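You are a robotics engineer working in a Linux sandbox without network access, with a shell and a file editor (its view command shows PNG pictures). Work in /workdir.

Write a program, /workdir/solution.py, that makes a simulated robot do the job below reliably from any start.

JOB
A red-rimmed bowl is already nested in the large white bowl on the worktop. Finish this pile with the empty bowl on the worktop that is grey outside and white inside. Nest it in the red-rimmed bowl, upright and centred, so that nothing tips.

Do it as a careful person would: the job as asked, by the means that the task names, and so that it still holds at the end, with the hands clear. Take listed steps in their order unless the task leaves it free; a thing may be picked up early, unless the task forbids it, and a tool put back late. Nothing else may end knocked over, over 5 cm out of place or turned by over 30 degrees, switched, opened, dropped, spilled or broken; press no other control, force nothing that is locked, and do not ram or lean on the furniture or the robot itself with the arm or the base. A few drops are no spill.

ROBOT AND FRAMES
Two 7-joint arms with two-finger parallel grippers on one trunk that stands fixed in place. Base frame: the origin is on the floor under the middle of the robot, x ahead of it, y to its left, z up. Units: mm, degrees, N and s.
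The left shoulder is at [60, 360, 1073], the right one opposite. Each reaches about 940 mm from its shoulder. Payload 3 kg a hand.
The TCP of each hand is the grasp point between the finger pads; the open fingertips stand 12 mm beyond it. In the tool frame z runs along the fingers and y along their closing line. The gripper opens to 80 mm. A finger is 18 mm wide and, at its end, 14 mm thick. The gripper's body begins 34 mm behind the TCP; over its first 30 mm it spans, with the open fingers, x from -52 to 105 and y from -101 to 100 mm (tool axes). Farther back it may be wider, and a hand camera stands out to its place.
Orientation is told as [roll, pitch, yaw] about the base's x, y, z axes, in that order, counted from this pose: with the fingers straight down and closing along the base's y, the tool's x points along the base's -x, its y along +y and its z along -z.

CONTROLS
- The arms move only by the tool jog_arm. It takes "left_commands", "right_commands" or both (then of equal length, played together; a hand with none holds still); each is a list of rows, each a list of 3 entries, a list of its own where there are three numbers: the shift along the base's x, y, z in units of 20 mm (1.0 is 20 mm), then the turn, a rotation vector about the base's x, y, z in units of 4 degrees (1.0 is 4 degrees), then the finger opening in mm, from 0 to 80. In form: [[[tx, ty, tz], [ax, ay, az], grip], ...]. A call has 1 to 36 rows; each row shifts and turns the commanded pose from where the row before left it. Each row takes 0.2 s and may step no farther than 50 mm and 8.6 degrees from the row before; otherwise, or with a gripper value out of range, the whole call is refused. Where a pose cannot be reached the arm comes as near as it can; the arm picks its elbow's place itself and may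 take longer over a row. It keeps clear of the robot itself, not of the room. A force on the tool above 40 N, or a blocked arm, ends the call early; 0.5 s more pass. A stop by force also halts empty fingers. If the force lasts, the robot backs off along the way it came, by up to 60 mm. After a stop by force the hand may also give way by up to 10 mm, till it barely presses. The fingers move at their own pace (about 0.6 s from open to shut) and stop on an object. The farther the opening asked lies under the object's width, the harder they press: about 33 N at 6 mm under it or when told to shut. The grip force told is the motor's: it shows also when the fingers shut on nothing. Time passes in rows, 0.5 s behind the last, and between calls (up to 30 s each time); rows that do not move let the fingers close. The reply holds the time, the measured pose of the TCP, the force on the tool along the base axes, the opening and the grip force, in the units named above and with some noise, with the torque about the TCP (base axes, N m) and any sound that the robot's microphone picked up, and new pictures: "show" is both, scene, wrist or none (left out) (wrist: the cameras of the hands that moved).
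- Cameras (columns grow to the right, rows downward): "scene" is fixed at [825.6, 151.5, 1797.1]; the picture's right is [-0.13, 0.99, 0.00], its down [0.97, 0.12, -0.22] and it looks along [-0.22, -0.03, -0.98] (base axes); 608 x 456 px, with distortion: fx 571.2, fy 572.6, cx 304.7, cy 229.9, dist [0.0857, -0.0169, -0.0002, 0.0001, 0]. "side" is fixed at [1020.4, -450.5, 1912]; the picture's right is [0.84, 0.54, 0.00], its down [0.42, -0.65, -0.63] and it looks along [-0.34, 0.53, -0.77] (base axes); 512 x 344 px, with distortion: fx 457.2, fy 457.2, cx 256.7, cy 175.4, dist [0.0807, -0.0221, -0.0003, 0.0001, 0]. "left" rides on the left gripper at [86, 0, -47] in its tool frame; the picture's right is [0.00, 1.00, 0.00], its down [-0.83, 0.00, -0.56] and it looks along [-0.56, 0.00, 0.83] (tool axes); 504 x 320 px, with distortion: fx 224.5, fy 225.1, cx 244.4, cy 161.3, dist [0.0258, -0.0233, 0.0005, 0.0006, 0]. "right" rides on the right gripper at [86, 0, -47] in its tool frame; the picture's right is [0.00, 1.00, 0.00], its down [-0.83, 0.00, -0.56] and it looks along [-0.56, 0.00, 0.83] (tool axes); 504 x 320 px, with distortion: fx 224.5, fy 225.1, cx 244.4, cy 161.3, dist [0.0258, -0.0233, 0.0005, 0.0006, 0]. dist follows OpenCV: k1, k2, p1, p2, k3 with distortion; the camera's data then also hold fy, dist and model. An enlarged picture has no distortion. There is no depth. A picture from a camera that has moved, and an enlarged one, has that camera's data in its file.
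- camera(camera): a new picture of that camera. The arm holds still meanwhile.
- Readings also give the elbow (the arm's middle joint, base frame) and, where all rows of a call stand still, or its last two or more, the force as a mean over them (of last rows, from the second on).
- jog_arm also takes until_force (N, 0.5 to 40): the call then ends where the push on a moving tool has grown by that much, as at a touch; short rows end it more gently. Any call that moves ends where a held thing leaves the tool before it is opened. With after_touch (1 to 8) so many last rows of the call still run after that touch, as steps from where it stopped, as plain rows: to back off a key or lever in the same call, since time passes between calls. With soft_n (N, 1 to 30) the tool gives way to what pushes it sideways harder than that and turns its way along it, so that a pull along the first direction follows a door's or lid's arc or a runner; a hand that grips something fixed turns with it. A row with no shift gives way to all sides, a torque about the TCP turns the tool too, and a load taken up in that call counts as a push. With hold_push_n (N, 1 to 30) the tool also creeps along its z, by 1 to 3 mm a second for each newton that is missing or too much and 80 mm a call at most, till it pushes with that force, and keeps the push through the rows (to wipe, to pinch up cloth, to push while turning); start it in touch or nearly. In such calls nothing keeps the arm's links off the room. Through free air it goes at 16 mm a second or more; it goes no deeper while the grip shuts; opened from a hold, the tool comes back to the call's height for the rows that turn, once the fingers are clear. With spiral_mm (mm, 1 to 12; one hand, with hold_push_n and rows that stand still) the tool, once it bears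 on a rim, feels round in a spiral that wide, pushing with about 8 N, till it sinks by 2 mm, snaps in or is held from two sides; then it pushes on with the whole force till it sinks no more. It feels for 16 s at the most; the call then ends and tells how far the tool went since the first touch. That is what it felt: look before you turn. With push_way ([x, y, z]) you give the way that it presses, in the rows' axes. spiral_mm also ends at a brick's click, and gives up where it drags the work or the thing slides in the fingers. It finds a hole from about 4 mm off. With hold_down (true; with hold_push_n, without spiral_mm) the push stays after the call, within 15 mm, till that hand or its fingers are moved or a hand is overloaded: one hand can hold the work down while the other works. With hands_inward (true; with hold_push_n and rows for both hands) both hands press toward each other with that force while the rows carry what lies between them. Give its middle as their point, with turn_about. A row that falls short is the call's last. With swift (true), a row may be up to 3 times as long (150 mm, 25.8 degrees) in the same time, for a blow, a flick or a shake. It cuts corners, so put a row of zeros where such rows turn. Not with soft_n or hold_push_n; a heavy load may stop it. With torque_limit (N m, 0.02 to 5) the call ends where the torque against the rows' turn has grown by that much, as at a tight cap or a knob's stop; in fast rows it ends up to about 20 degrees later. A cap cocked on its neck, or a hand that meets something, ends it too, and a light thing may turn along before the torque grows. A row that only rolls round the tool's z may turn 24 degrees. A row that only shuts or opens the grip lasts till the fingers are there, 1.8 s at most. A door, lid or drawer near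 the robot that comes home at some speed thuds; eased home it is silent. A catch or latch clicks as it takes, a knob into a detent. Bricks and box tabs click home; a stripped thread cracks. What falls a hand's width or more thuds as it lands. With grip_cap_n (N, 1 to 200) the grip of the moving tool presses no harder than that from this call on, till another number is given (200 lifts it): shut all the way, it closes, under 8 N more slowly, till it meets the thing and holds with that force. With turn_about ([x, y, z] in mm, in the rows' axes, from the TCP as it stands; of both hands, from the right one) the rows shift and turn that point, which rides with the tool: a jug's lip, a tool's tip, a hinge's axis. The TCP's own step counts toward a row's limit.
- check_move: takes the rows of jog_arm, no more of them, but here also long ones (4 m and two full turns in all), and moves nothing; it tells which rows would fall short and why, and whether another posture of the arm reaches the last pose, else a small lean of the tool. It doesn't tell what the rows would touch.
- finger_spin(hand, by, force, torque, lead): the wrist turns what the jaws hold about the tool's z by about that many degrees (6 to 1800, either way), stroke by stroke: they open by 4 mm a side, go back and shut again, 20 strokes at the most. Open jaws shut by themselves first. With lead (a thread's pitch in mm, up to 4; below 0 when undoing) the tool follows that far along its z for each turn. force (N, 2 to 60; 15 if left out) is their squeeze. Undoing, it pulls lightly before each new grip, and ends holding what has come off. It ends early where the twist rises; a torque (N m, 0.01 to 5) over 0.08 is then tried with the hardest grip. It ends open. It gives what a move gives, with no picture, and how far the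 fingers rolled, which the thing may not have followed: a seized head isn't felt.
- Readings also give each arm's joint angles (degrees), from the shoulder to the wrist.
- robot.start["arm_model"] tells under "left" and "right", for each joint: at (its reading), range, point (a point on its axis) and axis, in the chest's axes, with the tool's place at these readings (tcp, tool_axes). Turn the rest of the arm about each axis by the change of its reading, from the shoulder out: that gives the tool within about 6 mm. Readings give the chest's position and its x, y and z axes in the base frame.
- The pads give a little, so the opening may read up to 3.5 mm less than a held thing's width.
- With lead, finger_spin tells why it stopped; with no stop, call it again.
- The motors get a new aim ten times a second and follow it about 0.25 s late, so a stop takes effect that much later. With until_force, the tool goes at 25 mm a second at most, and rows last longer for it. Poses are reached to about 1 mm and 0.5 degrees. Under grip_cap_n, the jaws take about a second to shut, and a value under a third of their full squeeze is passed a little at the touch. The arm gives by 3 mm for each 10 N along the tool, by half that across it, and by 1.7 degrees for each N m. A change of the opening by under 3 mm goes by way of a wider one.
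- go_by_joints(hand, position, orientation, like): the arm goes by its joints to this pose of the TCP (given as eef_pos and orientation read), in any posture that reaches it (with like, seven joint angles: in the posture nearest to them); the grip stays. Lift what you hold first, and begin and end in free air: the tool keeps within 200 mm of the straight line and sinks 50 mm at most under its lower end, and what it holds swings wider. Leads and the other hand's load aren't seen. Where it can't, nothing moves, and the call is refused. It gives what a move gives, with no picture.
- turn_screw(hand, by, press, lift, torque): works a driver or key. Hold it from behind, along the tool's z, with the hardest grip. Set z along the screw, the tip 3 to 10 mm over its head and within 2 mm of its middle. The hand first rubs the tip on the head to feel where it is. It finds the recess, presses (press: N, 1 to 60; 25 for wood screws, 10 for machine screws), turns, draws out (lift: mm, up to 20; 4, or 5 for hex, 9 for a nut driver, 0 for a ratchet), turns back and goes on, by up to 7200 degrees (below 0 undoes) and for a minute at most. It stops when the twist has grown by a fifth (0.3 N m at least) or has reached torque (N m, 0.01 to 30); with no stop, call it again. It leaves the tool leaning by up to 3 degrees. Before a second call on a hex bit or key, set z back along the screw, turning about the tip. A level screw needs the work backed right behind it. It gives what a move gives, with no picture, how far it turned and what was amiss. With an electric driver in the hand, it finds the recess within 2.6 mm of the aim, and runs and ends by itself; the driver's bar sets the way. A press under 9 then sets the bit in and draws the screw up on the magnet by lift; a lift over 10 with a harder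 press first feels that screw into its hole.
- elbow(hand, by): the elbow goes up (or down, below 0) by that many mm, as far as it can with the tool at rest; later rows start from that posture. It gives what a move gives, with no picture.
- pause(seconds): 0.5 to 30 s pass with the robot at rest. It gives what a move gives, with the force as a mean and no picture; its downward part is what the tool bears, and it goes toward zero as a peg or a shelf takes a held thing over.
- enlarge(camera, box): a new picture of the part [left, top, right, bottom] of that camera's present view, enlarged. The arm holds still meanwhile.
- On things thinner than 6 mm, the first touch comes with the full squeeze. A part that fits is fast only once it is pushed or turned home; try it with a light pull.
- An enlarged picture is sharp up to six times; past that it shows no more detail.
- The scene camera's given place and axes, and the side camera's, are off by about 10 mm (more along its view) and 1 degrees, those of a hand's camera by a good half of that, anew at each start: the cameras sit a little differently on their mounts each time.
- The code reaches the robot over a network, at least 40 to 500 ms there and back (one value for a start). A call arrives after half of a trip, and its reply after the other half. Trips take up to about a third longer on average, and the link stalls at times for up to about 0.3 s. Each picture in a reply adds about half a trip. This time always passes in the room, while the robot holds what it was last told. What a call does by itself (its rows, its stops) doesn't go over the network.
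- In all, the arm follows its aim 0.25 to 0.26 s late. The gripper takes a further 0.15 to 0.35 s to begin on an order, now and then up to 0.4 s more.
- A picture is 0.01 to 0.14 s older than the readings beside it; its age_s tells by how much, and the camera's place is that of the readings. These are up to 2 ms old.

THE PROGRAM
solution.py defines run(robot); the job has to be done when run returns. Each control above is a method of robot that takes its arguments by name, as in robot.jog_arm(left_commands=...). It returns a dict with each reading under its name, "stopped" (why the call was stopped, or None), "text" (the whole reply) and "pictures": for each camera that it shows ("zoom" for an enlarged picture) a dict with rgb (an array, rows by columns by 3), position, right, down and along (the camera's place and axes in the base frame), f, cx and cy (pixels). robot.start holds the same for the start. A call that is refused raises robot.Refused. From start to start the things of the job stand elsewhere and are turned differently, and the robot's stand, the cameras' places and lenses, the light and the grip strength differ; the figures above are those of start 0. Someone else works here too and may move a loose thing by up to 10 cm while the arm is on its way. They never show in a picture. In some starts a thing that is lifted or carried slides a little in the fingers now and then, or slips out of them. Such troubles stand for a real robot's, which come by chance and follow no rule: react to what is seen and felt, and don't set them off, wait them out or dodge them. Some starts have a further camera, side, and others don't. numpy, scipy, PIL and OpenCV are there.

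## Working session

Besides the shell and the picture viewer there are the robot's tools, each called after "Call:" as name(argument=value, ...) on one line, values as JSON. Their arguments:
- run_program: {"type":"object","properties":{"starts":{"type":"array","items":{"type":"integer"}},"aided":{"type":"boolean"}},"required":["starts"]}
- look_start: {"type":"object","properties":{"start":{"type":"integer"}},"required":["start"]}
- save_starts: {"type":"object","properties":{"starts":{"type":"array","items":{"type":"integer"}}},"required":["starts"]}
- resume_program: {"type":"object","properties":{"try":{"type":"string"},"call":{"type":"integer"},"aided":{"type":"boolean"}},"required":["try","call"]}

Start 0 reads:
clock: 0.0
left_eef_pos: [581.1, 371.5, 1205.0]
left_orientation: [0.0, 0.0, 0.1]
left_force: [0.5, 0.7, 0.4]
left_torque: [-0.02, -0.01, -0.01]
left_grip_width: 79.7
left_gripper_force: 0.1
left_joint angles: [-0.6, -7.4, -0.6, 107.4, -0.1, 80.1, -1.1]
left_elbow: [99.5, 362.0, 1397.4]
right_eef_pos: [515.6, -78.1, 1216.3]
right_orientation: [0.0, 0.0, 0.0]
right_force: [-0.6, -0.3, 0.8]
right_torque: [-0.02, 0.01, 0.0]
right_grip_width: 80.2
right_gripper_force: 0.2
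right_joint angles: [26.7, -4.8, 4.8, 102.8, 0.4, 82.0, 31.4]
right_elbow: [106.0, -330.0, 1395.2]
chest position: [0.0, -0.0, 1073.0]
chest axes: [[1.0, 0.0004, 0.0], [-0.0004, 1.0, 0.0], [0.0, 0.0, 1.0]]
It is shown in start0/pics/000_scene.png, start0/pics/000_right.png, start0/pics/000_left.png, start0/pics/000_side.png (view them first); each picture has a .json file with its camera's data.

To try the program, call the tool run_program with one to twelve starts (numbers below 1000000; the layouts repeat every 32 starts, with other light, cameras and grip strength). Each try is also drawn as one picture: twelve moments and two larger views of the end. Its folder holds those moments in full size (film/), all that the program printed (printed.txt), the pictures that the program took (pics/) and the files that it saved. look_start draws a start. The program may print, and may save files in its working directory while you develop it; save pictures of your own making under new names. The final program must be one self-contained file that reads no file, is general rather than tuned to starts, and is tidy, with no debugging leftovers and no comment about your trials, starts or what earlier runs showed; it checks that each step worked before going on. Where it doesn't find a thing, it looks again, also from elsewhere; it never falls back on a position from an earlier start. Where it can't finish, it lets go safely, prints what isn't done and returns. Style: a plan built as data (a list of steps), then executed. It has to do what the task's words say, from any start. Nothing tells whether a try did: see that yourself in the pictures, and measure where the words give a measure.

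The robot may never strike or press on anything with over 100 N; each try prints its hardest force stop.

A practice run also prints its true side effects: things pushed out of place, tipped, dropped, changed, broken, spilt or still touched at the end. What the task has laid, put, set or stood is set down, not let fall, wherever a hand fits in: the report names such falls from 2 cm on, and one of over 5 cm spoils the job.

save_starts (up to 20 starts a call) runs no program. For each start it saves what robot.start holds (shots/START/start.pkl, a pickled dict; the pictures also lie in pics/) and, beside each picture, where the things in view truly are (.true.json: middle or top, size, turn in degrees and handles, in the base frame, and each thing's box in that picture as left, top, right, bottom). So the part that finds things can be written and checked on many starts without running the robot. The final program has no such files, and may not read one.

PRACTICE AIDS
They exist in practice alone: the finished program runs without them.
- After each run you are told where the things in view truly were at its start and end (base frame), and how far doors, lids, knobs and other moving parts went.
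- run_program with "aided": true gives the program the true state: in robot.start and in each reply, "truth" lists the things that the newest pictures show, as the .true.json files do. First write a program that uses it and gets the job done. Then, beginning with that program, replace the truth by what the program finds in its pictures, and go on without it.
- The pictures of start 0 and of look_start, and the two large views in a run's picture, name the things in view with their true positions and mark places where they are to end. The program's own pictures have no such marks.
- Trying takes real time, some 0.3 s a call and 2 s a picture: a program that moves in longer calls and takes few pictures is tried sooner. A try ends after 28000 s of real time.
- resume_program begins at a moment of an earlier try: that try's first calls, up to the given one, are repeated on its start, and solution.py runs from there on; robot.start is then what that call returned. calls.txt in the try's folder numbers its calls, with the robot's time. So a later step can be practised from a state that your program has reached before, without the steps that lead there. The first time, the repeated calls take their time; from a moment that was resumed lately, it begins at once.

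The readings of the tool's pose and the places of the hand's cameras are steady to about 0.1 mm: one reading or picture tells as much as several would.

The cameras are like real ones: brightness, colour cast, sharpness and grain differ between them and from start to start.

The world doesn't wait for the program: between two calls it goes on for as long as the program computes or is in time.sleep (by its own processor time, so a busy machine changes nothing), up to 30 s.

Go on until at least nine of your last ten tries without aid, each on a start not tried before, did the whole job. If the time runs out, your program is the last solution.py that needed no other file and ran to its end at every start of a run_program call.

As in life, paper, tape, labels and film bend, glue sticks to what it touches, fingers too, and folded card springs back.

```bash
cd /workdir; ls -laR . | head -50; cat start0/pics/*.json; nproc; python3 -c "import cv2,scipy,numpy;print(cv2.__version__,scipy.__version__,numpy.__version__)"
```

```text
.:
total 16
drwxr-xr-x  4 agent agent 4096 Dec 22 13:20 .
drwxr-xr-x 22 root  root  4096 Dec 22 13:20 ..
drwxr-xr-x  2 agent agent 4096 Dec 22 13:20 pics
drwxr-xr-x  3 agent agent 4096 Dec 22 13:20 start0

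./pics:
total 8
drwxr-xr-x 2 agent agent 4096 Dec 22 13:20 .
drwxr-xr-x 4 agent agent 4096 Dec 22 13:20 ..

./start0:
total 12
drwxr-xr-x 3 agent agent 4096 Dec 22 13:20 .
drwxr-xr-x 4 agent agent 4096 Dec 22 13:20 ..
drwxr-xr-x 2 agent agent 4096 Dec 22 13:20 pics

./start0/pics:
total 1092
drwxr-xr-x 2 agent agent   4096 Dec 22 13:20 .
drwxr-xr-x 3 agent agent   4096 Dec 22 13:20 ..
-rw-r--r-- 1 agent agent    271 Jan  1  1970 000_left.json
-rw-r--r-- 1 agent agent 223629 Jan  1  1970 000_left.png
-rw-r--r-- 1 agent agent    271 Jan  1  1970 000_right.json
-rw-r--r-- 1 agent agent 215243 Jan  1  1970 000_right.png
-rw-r--r-- 1 agent agent    271 Jan  1  1970 000_scene.json
-rw-r--r-- 1 agent agent 373232 Jan  1  1970 000_scene.png
-rw-r--r-- 1 agent agent    274 Jan  1  1970 000_side.json
-rw-r--r-- 1 agent agent 272579 Jan  1  1970 000_side.png
{"position": [495.0, 372.2, 1252.6], "right": [0.0008, 1.0, 0.0009], "down": [0.8263, -0.0012, 0.5633], "along": [0.5633, 0.0003, -0.8263], "f": 224.5, "cx": 244.4, "cy": 161.3, "fy": 225.1, "dist": [0.0258, -0.0233, 0.0005, 0.0006, 0], "model": "radial", "age_s": 0.031}{"position": [429.9, -79.2, 1263.6], "right": [0.0009, 1.0, 0.0008], "down": [0.8263, -0.0013, 0.5632], "along": [0.5632, 0.0001, -0.8263], "f": 224.5, "cx": 244.4, "cy": 161.3, "fy": 225.1, "dist": [0.0258, -0.0233, 0.0005, 0.0006, 0], "model": "radial", "age_s": 0.027}{"position": [825.6, 151.5, 1797.1], "right": [-0.126, 0.992, 0.0], "down": [0.9679, 0.123, -0.2193], "along": [-0.2176, -0.0276, -0.9757], "f": 571.2, "cx": 304.7, "cy": 229.9, "fy": 572.6, "dist": [0.0857, -0.0169, -0.0002, 0.0001, 0], "model": "radial", "age_s": 0.11}{"position": [1020.4, -450.5, 1912.0], "right": [0.8385, 0.5449, 0.0], "down": [0.4218, -0.649, -0.6331], "along": [-0.345, 0.5309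, -0.7741], "f": 457.2, "cx": 256.7, "cy": 175.4, "fy": 457.2, "dist": [0.0807, -0.0221, -0.0003, 0.0001, 0], "model": "radial", "age_s": 0.113}2
4.12.0 1.16.1 2.3.5
```

View /workdir/start0/pics/000_scene.png

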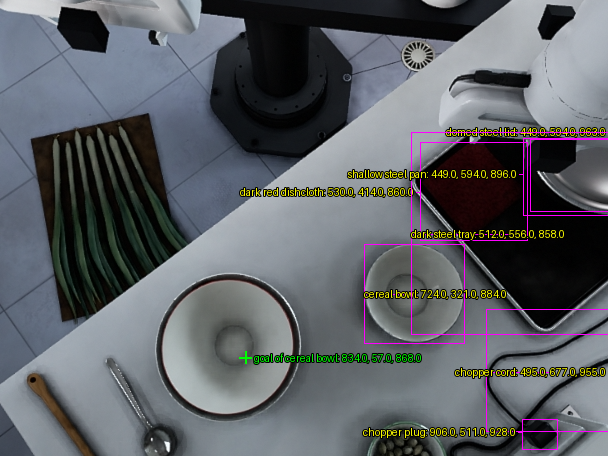

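View /workdir/start0/pics/000_right.png

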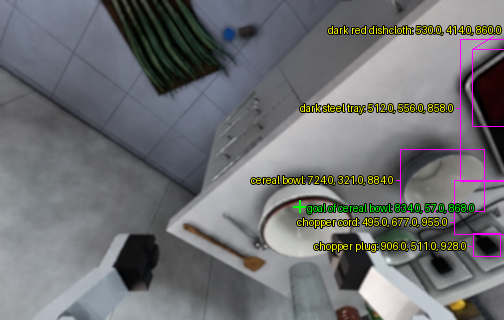

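View /workdir/start0/pics/000_left.png

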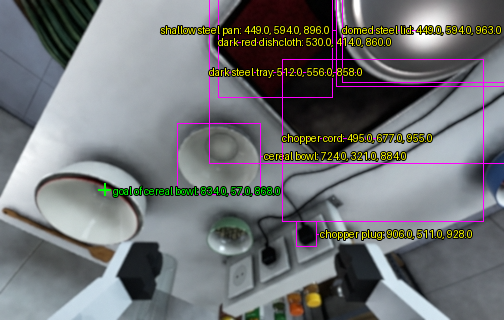

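View /workdir/start0/pics/000_side.png

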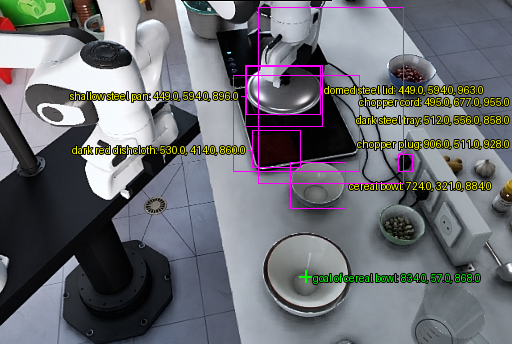

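Call:
save_starts(starts=[0,1,2,3,4,5,6,7,8,9,10,11,12,13,14,15])

```text
shots/0: start.pkl, pics/000_scene.true.json, pics/000_right.true.json, pics/000_left.true.json, pics/000_side.true.json
shots/1: start.pkl, pics/000_scene.true.json, pics/000_right.true.json, pics/000_left.true.json, pics/000_side.true.json
shots/2: start.pkl, pics/000_scene.true.json, pics/000_right.true.json, pics/000_left.true.json, pics/000_side.true.json
shots/3: start.pkl, pics/000_scene.true.json, pics/000_right.true.json, pics/000_left.true.json, pics/000_side.true.json
shots/4: start.pkl, pics/000_scene.true.json, pics/000_right.true.json, pics/000_left.true.json, pics/000_side.true.json
shots/5: start.pkl, pics/000_scene.true.json, pics/000_right.true.json, pics/000_left.true.json, pics/000_side.true.json
shots/6: start.pkl, pics/000_scene.true.json, pics/000_right.true.json, pics/000_left.true.json, pics/000_side.true.json
shots/7: start.pkl, pics/000_scene.true.json, pics/000_right.true.json, pics/000_left.true.json, pics/000_side.true.json
shots/8: start.pkl, pics/000_scene.true.json, pics/000_right.true.json, pics/000_left.true.json, pics/000_side.true.json
shots/9: start.pkl, pics/000_scene.true.json, pics/000_right.true.json, pics/000_left.true.json, pics/000_side.true.json
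shots/10: start.pkl, pics/000_scene.true.json, pics/000_right.true.json, pics/000_left.true.json, pics/000_side.true.json
shots/11: start.pkl, pics/000_scene.true.json, pics/000_right.true.json, pics/000_left.true.json, pics/000_side.true.json
shots/12: start.pkl, pics/000_scene.true.json, pics/000_right.true.json, pics/000_left.true.json, pics/000_side.true.json
shots/13: start.pkl, pics/000_scene.true.json, pics/000_right.true.json, pics/000_left.true.json, pics/000_side.true.json
shots/14: start.pkl, pics/000_scene.true.json, pics/000_right.true.json, pics/000_left.true.json, pics/000_side.true.json
shots/15: start.pkl, pics/000_scene.true.json, pics/000_right.true.json, pics/000_left.true.json, pics/000_side.true.json
```

```bash
cd /workdir; ls shots/0 shots/0/pics; cat shots/0/pics/000_scene.true.json; echo; cat shots/0/pics/000_side.true.json; python3 -c "
import pickle
s=pickle.load(open('shots/0/start.pkl','rb'))
for k,v in s.items():
    if k=='pictures':
        for c,p in v.items(): print(c,{a:(b if a!='rgb' else b.shape) for a,b in p.items()})
    else: print(k,':',v)
"
```

```text
shots/0:
pics
start.pkl

shots/0/pics:
000_left.json
000_left.png
000_left.true.json
000_right.json
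000_right.png
000_right.true.json
000_scene.json
000_scene.png
000_scene.true.json
000_side.json
000_side.png
000_side.true.json
{"time_s": 0.0, "things": [{"name": "cereal bowl", "centre": [724.0, 321.0, 884.0], "size": [150.0, 148.0, 68.0], "yaw": 93.0, "tilt": 0, "foot_top_z": [850.0, 918.0], "box": [364, 244, 464, 343]}, {"name": "noodle bowl", "top": [834.0, 57.0, 865.0], "size": [51.0, 51.0], "yaw": -45.0}, {"name": "dark red dishcloth", "centre": [530.0, 414.0, 860.0], "corners": [[619.0, 413.0, 857.0], [530.0, 503.0, 857.0], [441.0, 416.0, 857.0], [528.0, 327.0, 857.0]], "top_z": 864.0, "own_corners": [[441.0, 416.0, 857.0], [528.0, 327.0, 857.0], [534.0, 329.0, 863.0], [444.0, 416.0, 863.0]], "lies_open": 0.52, "box": [420, 142, 527, 240]}, {"name": "domed steel lid", "centre": [449.0, 594.0, 963.0], "size": [240.0, 240.0, 59.0], "yaw": -45.0, "tilt": 0, "foot_top_z": [934.0, 993.0], "handles": [[449.0, 594.0, 986.0]], "box": [530, 139, 617, 211]}, {"name": "dark steel tray", "centre": [512.0, 556.0, 858.0], "size": [385.0, 325.0, 16.0], "yaw": -45.0, "tilt": 0, "foot_top_z": [850.0, 866.0], "box": [411, 132, 617, 334]}, {"name": "chopper cord", "centre": [495.0, 677.0, 955.0], "corners": [[899.0, 503.0, 905.0], [17.0, 839.0, 1078.0], [17.0, 839.0, 1078.0], [849.0, 460.0, 853.0]], "top_z": 1106.0, "box": [486, 309, 619, 431]}, {"name": "shallow steel pan", "centre": [449.0, 594.0, 896.0], "size": [251.0, 251.0, 84.0], "yaw": -45.0, "tilt": 0, "foot_top_z": [854.0, 938.0], "box": [523, 138, 617, 215]}, {"name": "chopper plug", "centre": [906.0, 511.0, 928.0], "size": [34.0, 50.0, 43.0], "yaw": -45.0, "tilt": 90, "foot_top_z": [903.0, 953.0], "box": [522, 419, 557, 449]}]}
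{"time_s": 0.0, "things": [{"name": "cereal bowl", "centre": [724.0, 321.0, 884.0], "size": [150.0, 148.0, 68.0], "yaw": 93.0, "tilt": 0, "foot_top_z": [850.0, 918.0], "box": [290, 162, 345, 208]}, {"name": "noodle bowl", "top": [834.0, 57.0, 865.0], "size": [51.0, 51.0], "yaw": -45.0}, {"name": "dark red dishcloth", "centre": [530.0, 414.0, 860.0], "corners": [[619.0, 413.0, 857.0], [530.0, 503.0, 857.0], [441.0, 416.0, 857.0], [528.0, 327.0, 857.0]], "top_z": 864.0, "own_corners": [[441.0, 416.0, 857.0], [528.0, 327.0, 857.0], [534.0, 329.0, 863.0], [444.0, 416.0, 863.0]], "lies_open": 0.52, "box": [252, 130, 300, 167]}, {"name": "domed steel lid", "centre": [449.0, 594.0, 963.0], "size": [240.0, 240.0, 59.0], "yaw": -45.0, "tilt": 0, "foot_top_z": [934.0, 993.0], "handles": [[449.0, 594.0, 986.0]], "box": [246, 66, 320, 114]}, {"name": "dark steel tray", "centre": [512.0, 556.0, 858.0], "size": [385.0, 325.0, 16.0], "yaw": -45.0, "tilt": 0, "foot_top_z": [850.0, 866.0], "box": [233, 75, 359, 171]}, {"name": "chopper cord", "centre": [495.0, 677.0, 955.0], "corners": [[899.0, 503.0, 905.0], [17.0, 839.0, 1078.0], [17.0, 839.0, 1078.0], [849.0, 460.0, 853.0]], "top_z": 1106.0, "box": [258, 7, 403, 183]}, {"name": "shallow steel pan", "centre": [449.0, 594.0, 896.0], "size": [251.0, 251.0, 84.0], "yaw": -45.0, "tilt": 0, "foot_top_z": [854.0, 938.0], "box": [245, 65, 322, 126]}, {"name": "chopper plug", "centre": [906.0, 511.0, 928.0], "size": [34.0, 50.0, 43.0], "yaw": -45.0, "tilt": 90, "foot_top_z": [903.0, 953.0], "box": [398, 154, 412, 171]}]}stopped : None
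text : clock: 0.0
left_eef_pos: [581.1, 371.5, 1205.0]
left_orientation: [0.0, 0.0, 0.1]
left_force: [0.5, 0.7, 0.4]
left_torque: [-0.02, -0.01, -0.01]
left_grip_width: 79.7
left_gripper_force: 0.1
left_joint angles: [-0.6, -7.4, -0.6, 107.4, -0.1, 80.1, -1.1]
left_elbow: [99.5, 362.0, 1397.4]
right_eef_pos: [515.6, -78.1, 1216.3]
right_orientation: [0.0, 0.0, 0.0]
right_force: [-0.6, -0.3, 0.8]
right_torque: [-0.02, 0.01, 0.0]
right_grip_width: 80.2
right_gripper_force: 0.2
right_joint angles: [26.7, -4.8, 4.8, 102.8, 0.4, 82.0, 31.4]
right_elbow: [106.0, -330.0, 1395.2]
chest position: [0.0, -0.0, 1073.0]
chest axes: [[1.0, 0.0004, 0.0], [-0.0004, 1.0, 0.0], [0.0, 0.0, 1.0]]
clock : 0.0
left_eef_pos : [581.1, 371.5, 1205.0]
left_orientation : [0.0, 0.0, 0.1]
left_force : [0.5, 0.7, 0.4]
left_torque : [-0.02, -0.01, -0.01]
left_grip_width : 79.7
left_gripper_force : 0.1
left_joint angles : [-0.6, -7.4, -0.6, 107.4, -0.1, 80.1, -1.1]
left_elbow : [99.5, 362.0, 1397.4]
right_eef_pos : [515.6, -78.1, 1216.3]
right_orientation : [0.0, 0.0, 0.0]
right_force : [-0.6, -0.3, 0.8]
right_torque : [-0.02, 0.01, 0.0]
right_grip_width : 80.2
right_gripper_force : 0.2
right_joint angles : [26.7, -4.8, 4.8, 102.8, 0.4, 82.0, 31.4]
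right_elbow : [106.0, -330.0, 1395.2]
chest position : [0.0, -0.0, 1073.0]
chest axes : [[1.0, 0.0004, 0.0], [-0.0004, 1.0, 0.0], [0.0, 0.0, 1.0]]
scene {'position': array([ 825.6,  151.5, 1797.1]), 'right': array([-0.126,  0.992,  0.   ]), 'down': array([ 0.9679,  0.123 , -0.2193]), 'along': array([-0.2176, -0.0276, -0.9757]), 'f': 571.2, 'cx': 304.7, 'cy': 229.9, 'fy': 572.6, 'dist': array([ 0.0857, -0.0169, -0.0002,  0.0001,  0.    ]), 'model': 'radial', 'age_s': 0.11, 'rgb': (456, 608, 3)}
right {'position': array([ 429.9,  -79.2, 1263.6]), 'right': array([9.e-04, 1.e+00, 8.e-04]), 'down': array([ 0.8263, -0.0013,  0.5632]), 'along': array([ 5.632e-01,  1.000e-04, -8.263e-01]), 'f': 224.5, 'cx': 244.4, 'cy': 161.3, 'fy': 225.1, 'dist': array([ 0.0258, -0.0233,  0.0005,  0.0006,  0.    ]), 'model': 'radial', 'age_s': 0.027, 'rgb': (320, 504, 3)}
left {'position': array([ 495. ,  372.2, 1252.6]), 'right': array([8.e-04, 1.e+00, 9.e-04]), 'down': array([ 0.8263, -0.0012,  0.5633]), 'along': array([ 5.633e-01,  3.000e-04, -8.263e-01]), 'f': 224.5, 'cx': 244.4, 'cy': 161.3, 'fy': 225.1, 'dist': array([ 0.0258, -0.0233,  0.0005,  0.0006,  0.    ]), 'model': 'radial', 'age_s': 0.031, 'rgb': (320, 504, 3)}
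side {'position': array([1020.4, -450.5, 1912. ]), 'right': array([0.8385, 0.5449, 0.    ]), 'down': array([ 0.4218, -0.649 , -0.6331]), 'along': array([-0.345 ,  0.5309, -0.7741]), 'f': 457.2, 'cx': 256.7, 'cy': 175.4, 'fy': 457.2, 'dist': array([ 0.0807, -0.0221, -0.0003,  0.0001,  0.    ]), 'model': 'radial', 'age_s': 0.113, 'rgb': (344, 512, 3)}
arm_model : {'left': {'at': [-0.55, -7.42, -0.64, 107.38, -0.09, 80.05, -1.14], 'range': [[-164.0, 164.0], [-99.0, 99.0], [-164.0, 164.0], [6.0, 174.0], [-164.0, 164.0], [-33.0, 179.0], [-209.0, 119.0]], 'point': [[60.0, 360.0, 0.0], [60.0, 360.0, 0.0], [19.2, 359.6, 313.4], [101.0, 361.3, 324.0], [493.4, 369.5, 338.9], [493.4, 369.5, 338.9], [581.3, 371.3, 231.9]], 'axis': [[0.0, 0.0, -1.0], [-0.0096, 1.0, 0.0], [0.1292, 0.0012, -0.9916], [-0.0207, 0.9998, -0.0014], [-0.9847, -0.0201, 0.1728], [-0.0204, 0.9998, 0.0], [0.0001, 0.0, 1.0]], 'slides': [False, False, False, False, False, False, False], 'tcp': [581.3, 371.3, 131.9], 'tool_axes': [[-1.0, -0.0005, 0.0001], [-0.0005, 1.0, 0.0], [-0.0001, 0.0, -1.0]]}, 'right': {'at': [26.74, -4.85, 4.75, 102.84, 0.4, 81.99, 31.39], 'range': [[-164.0, 164.0], [-99.0, 99.0], [-164.0, 164.0], [6.0, 174.0], [-164.0, 164.0], [-33.0, 179.0], [-209.0, 119.0]], 'point': [[60.0, -360.0, 0.0], [60.0, -360.0, 0.0], [36.1, -372.0, 314.9], [106.2, -329.1, 321.8], [440.3, -124.4, 350.0], [440.3, -124.4, 350.0], [515.4, -78.5, 243.0]], 'axis': [[0.0, 0.0, 1.0], [-0.4499, 0.8931, 0.0], [-0.0755, -0.038, 0.9964], [-0.5221, 0.8529, -0.007], [0.8451, 0.5161, -0.1394], [-0.5212, 0.8534, 0.0], [0.0001, 0.0, -1.0]], 'slides': [False, False, False, False, False, False, False], 'tcp': [515.4, -78.5, 143.0], 'tool_axes': [[-1.0, -0.0004, -0.0001], [-0.0004, 1.0, 0.0], [0.0001, 0.0, -1.0]]}}
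```

```bash
cd /workdir; mkdir -p dev; cat > dev/mont.py <<'E'
import pickle,sys,numpy as np,cv2
def mont(ims,cols,path):
    h=max(i.shape[0] for i in ims);w=max(i.shape[1] for i in ims)
    rows=(len(ims)+cols-1)//cols
    M=np.zeros((rows*h,cols*w,3),np.uint8)
    for k,i in enumerate(ims):
        M[k//cols*h:k//cols*h+i.shape[0],k%cols*w:k%cols*w+i.shape[1]]=i
    cv2.imwrite(path,M[:,:,::-1])
if __name__=='__main__':
    cam=sys.argv[1];ims=[]
    for s in sys.argv[3:]:
        p=pickle.load(open(f'shots/{s}/start.pkl','rb'))['pictures']
        if cam not in p: continue
        im=np.ascontiguousarray(p[cam]['rgb']).copy()
        cv2.putText(im,s,(5,25),0,0.9,(255,255,0),2);ims.append(im)
    mont(ims,3,sys.argv[2])
E
python3 dev/mont.py scene dev/a.png 0 1 2 3 4 5 6 7 8; python3 dev/mont.py scene dev/b.png 9 10 11 12 13 14 15
```

```text
(no output)
```

View /workdir/dev/a.png

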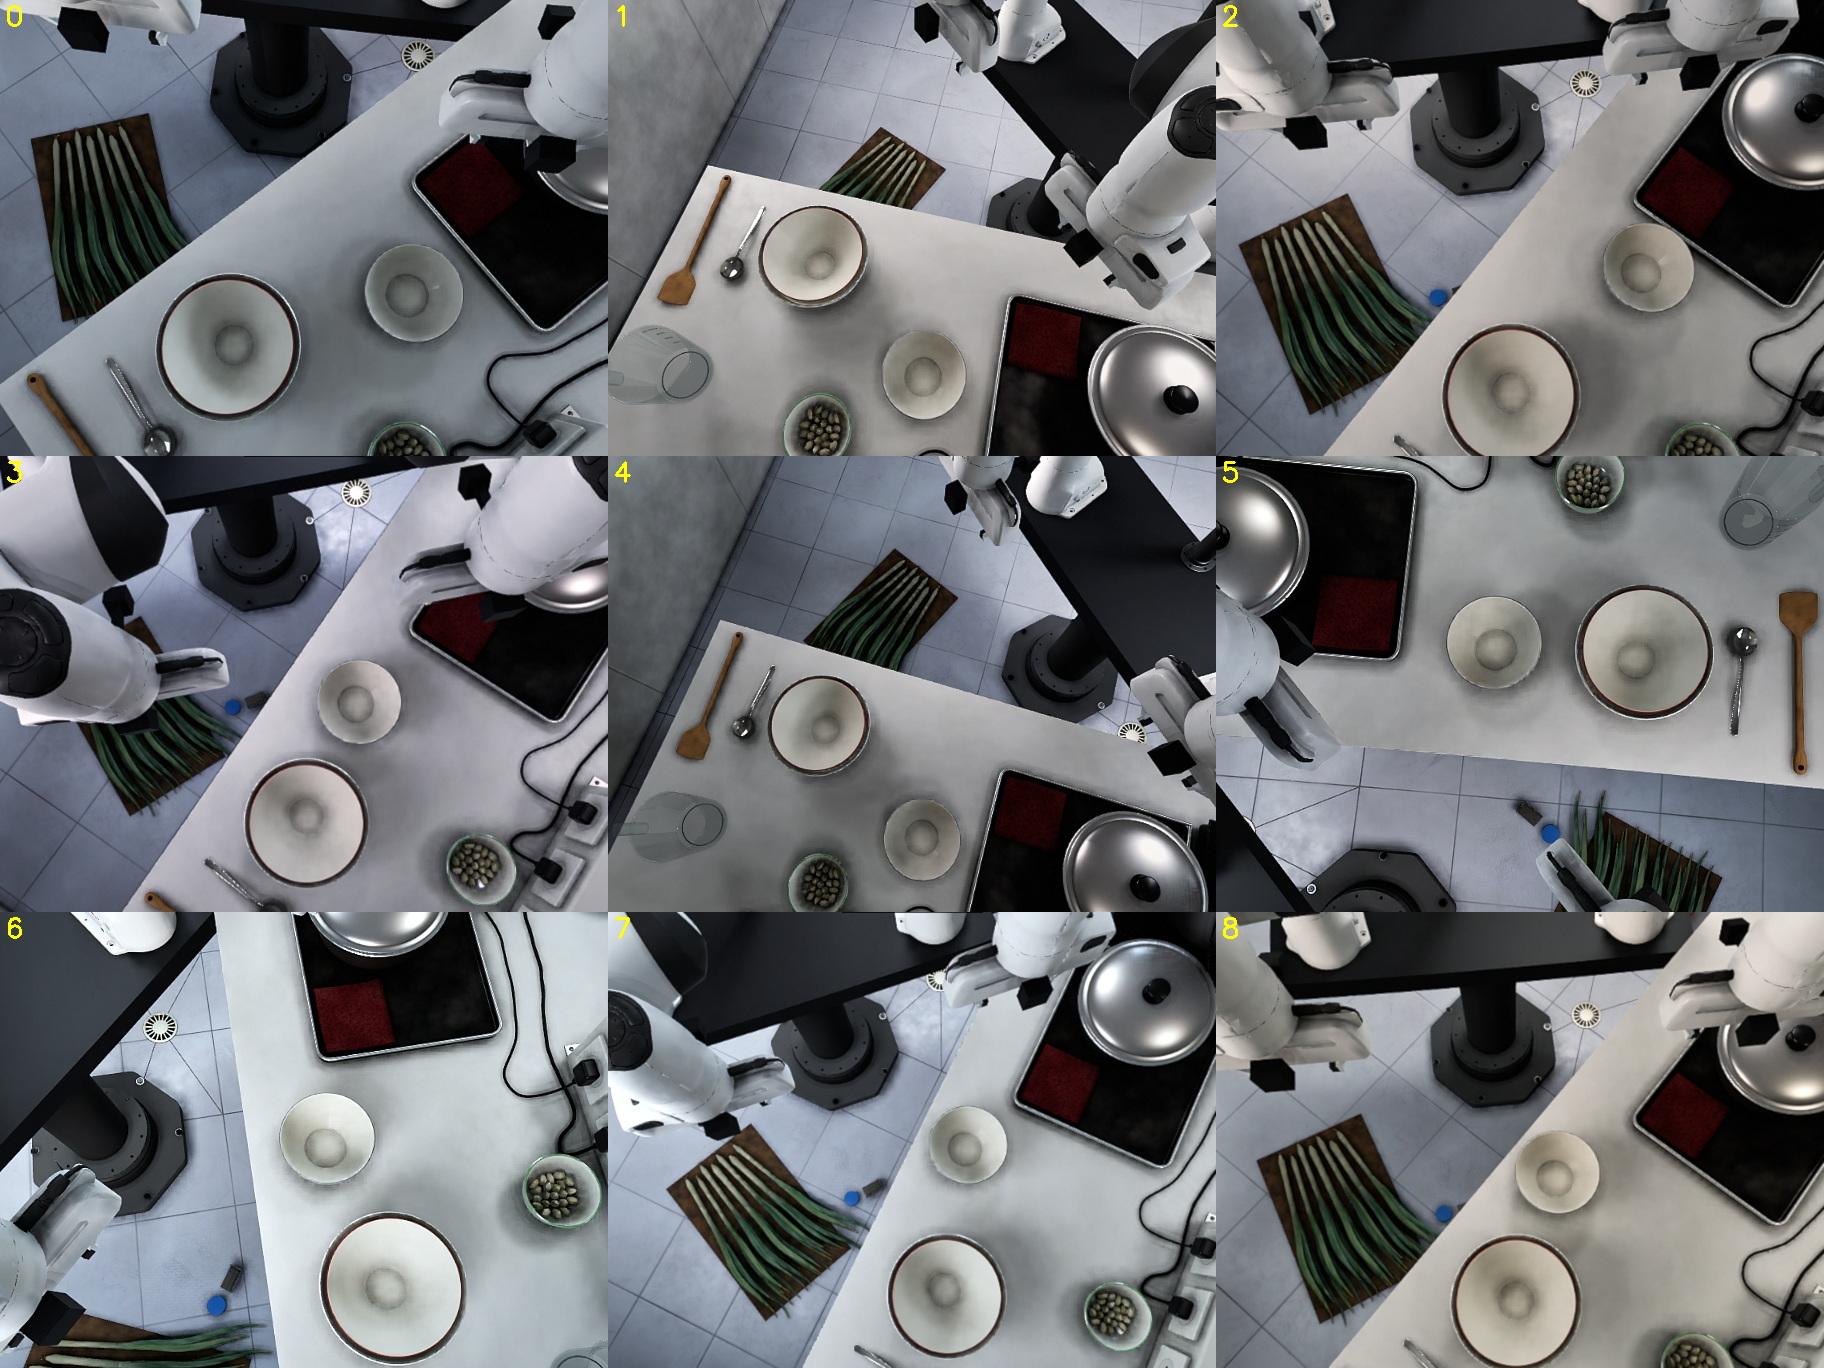

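View /workdir/dev/b.png

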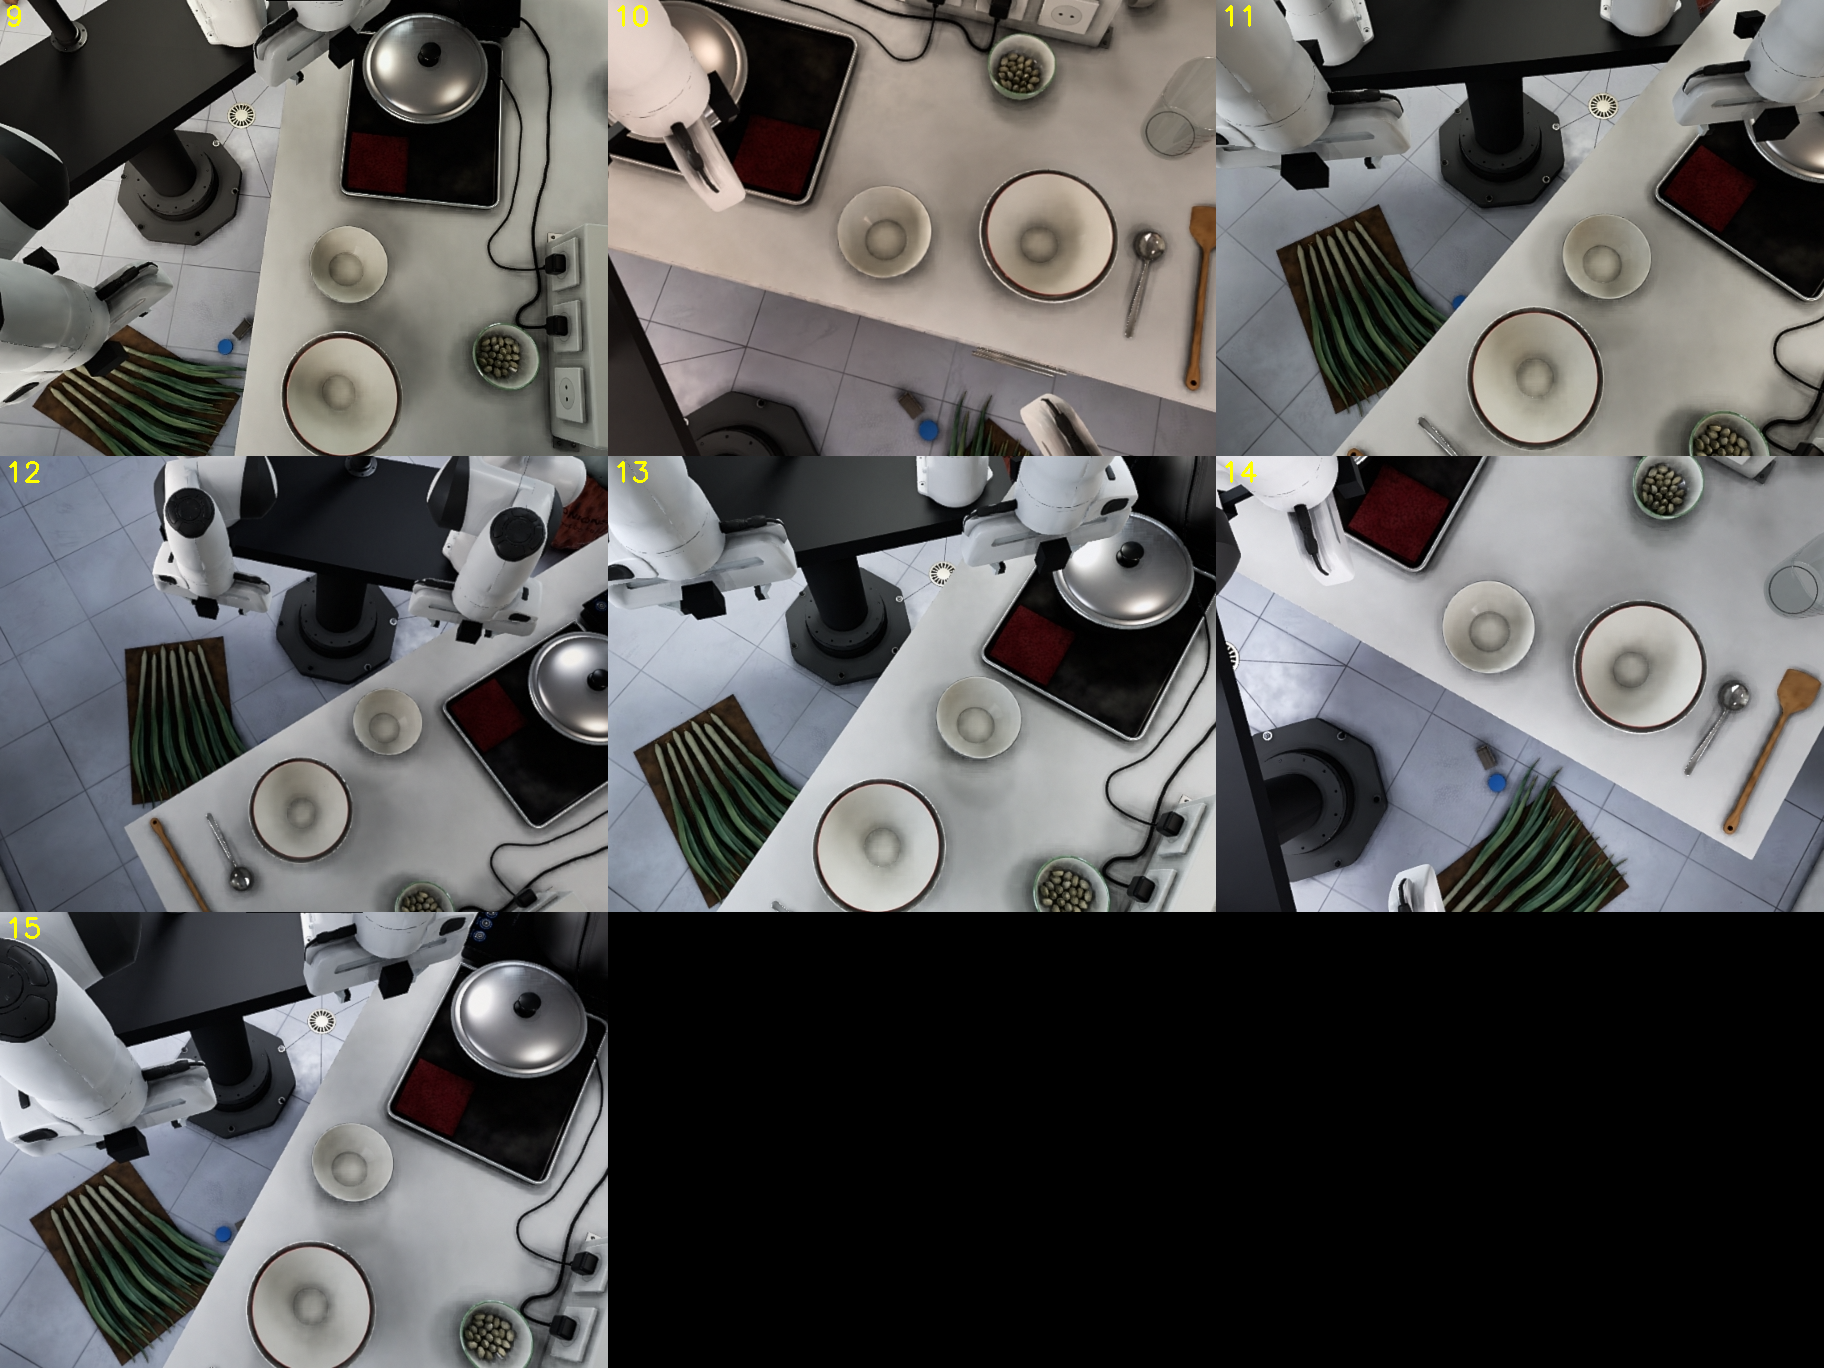

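```bash
cd /workdir; python3 -c "
import pickle,json
for i in range(16):
    s=pickle.load(open(f'shots/{i}/start.pkl','rb'))
    T={}
    for c in s['pictures']:
        for t in json.load(open(f'shots/{i}/pics/000_{c}.true.json'))['things']: T[t['name']]=t
    b=T['cereal bowl'];n=T['noodle bowl']
    print(i,b['centre'],b['size'],b['foot_top_z'],b['yaw'],n['top'],n['size'],n['yaw'],s['left_eef_pos'],s['left_orientation'],s['right_eef_pos'],list(s['pictures']),s['pictures']['scene']['position'],s['pictures']['scene']['f'],s['pictures']['left']['f'],s['chest position'])
    print('    ',list(T))
"; python3 dev/mont.py side dev/a.png 0 1 2 3 4 5 6 7 8 9 10 11; python3 dev/mont.py left dev/b.png 0 1 2 3 4 5 6 7 8 9 10 11
```

```text
0 [724.0, 321.0, 884.0] [150.0, 148.0, 68.0] [850.0, 918.0] 93.0 [834.0, 57.0, 865.0] [51.0, 51.0] -45.0 [581.1, 371.5, 1205.0] [0.0, 0.0, 0.1] [515.6, -78.1, 1216.3] ['scene', 'right', 'left', 'side'] [ 825.6  151.5 1797.1] 571.2 224.5 [0.0, -0.0, 1073.0]
     ['cereal bowl', 'noodle bowl', 'dark red dishcloth', 'domed steel lid', 'dark steel tray', 'chopper cord', 'shallow steel pan', 'chopper plug']
1 [803.0, 315.0, 884.0] [150.0, 148.0, 68.0] [850.0, 918.0] -138.0 [870.0, 21.0, 865.0] [51.0, 51.0] -45.0 [543.7, 320.3, 1162.9] [0.0, 0.0, 0.0] [533.3, -63.4, 1205.4] ['scene', 'right', 'left', 'side'] [ 874.6  394.1 1757.1] 453.4 224.5 [0.0, 0.0, 1072.9]
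     ['cereal bowl', 'noodle bowl', 'dark red dishcloth', 'domed steel lid', 'shallow steel pan', 'dark steel tray', 'chopper cord']
2 [701.0, 268.0, 884.0] [150.0, 148.0, 68.0] [850.0, 918.0] -142.0 [870.0, 22.0, 865.0] [51.0, 51.0] -45.0 [499.0, 282.7, 1177.0] [0.0, 0.0, 0.0] [520.0, -165.8, 1177.5] ['scene', 'right', 'left', 'side'] [ 854.2   25.1 1815.7] 561.7 224.5 [-0.0, -0.1, 1072.8]
     ['cereal bowl', 'noodle bowl', 'dark red dishcloth', 'domed steel lid', 'shallow steel pan', 'dark steel tray', 'chopper cord']Traceback (most recent call last):
  File "<string>", line 9, in <module>
    print(i,b['centre'],b['size'],b['foot_top_z'],b['yaw'],n['top'],n['size'],n['yaw'],s['left_eef_pos'],s['left_orientation'],s['right_eef_pos'],list(s['pictures']),s['pictures']['scene']['position'],s['pictures']['scene']['f'],s['pictures']['left']['f'],s['chest position'])
                                                           ~^^^^^^^
KeyError: 'top'
```

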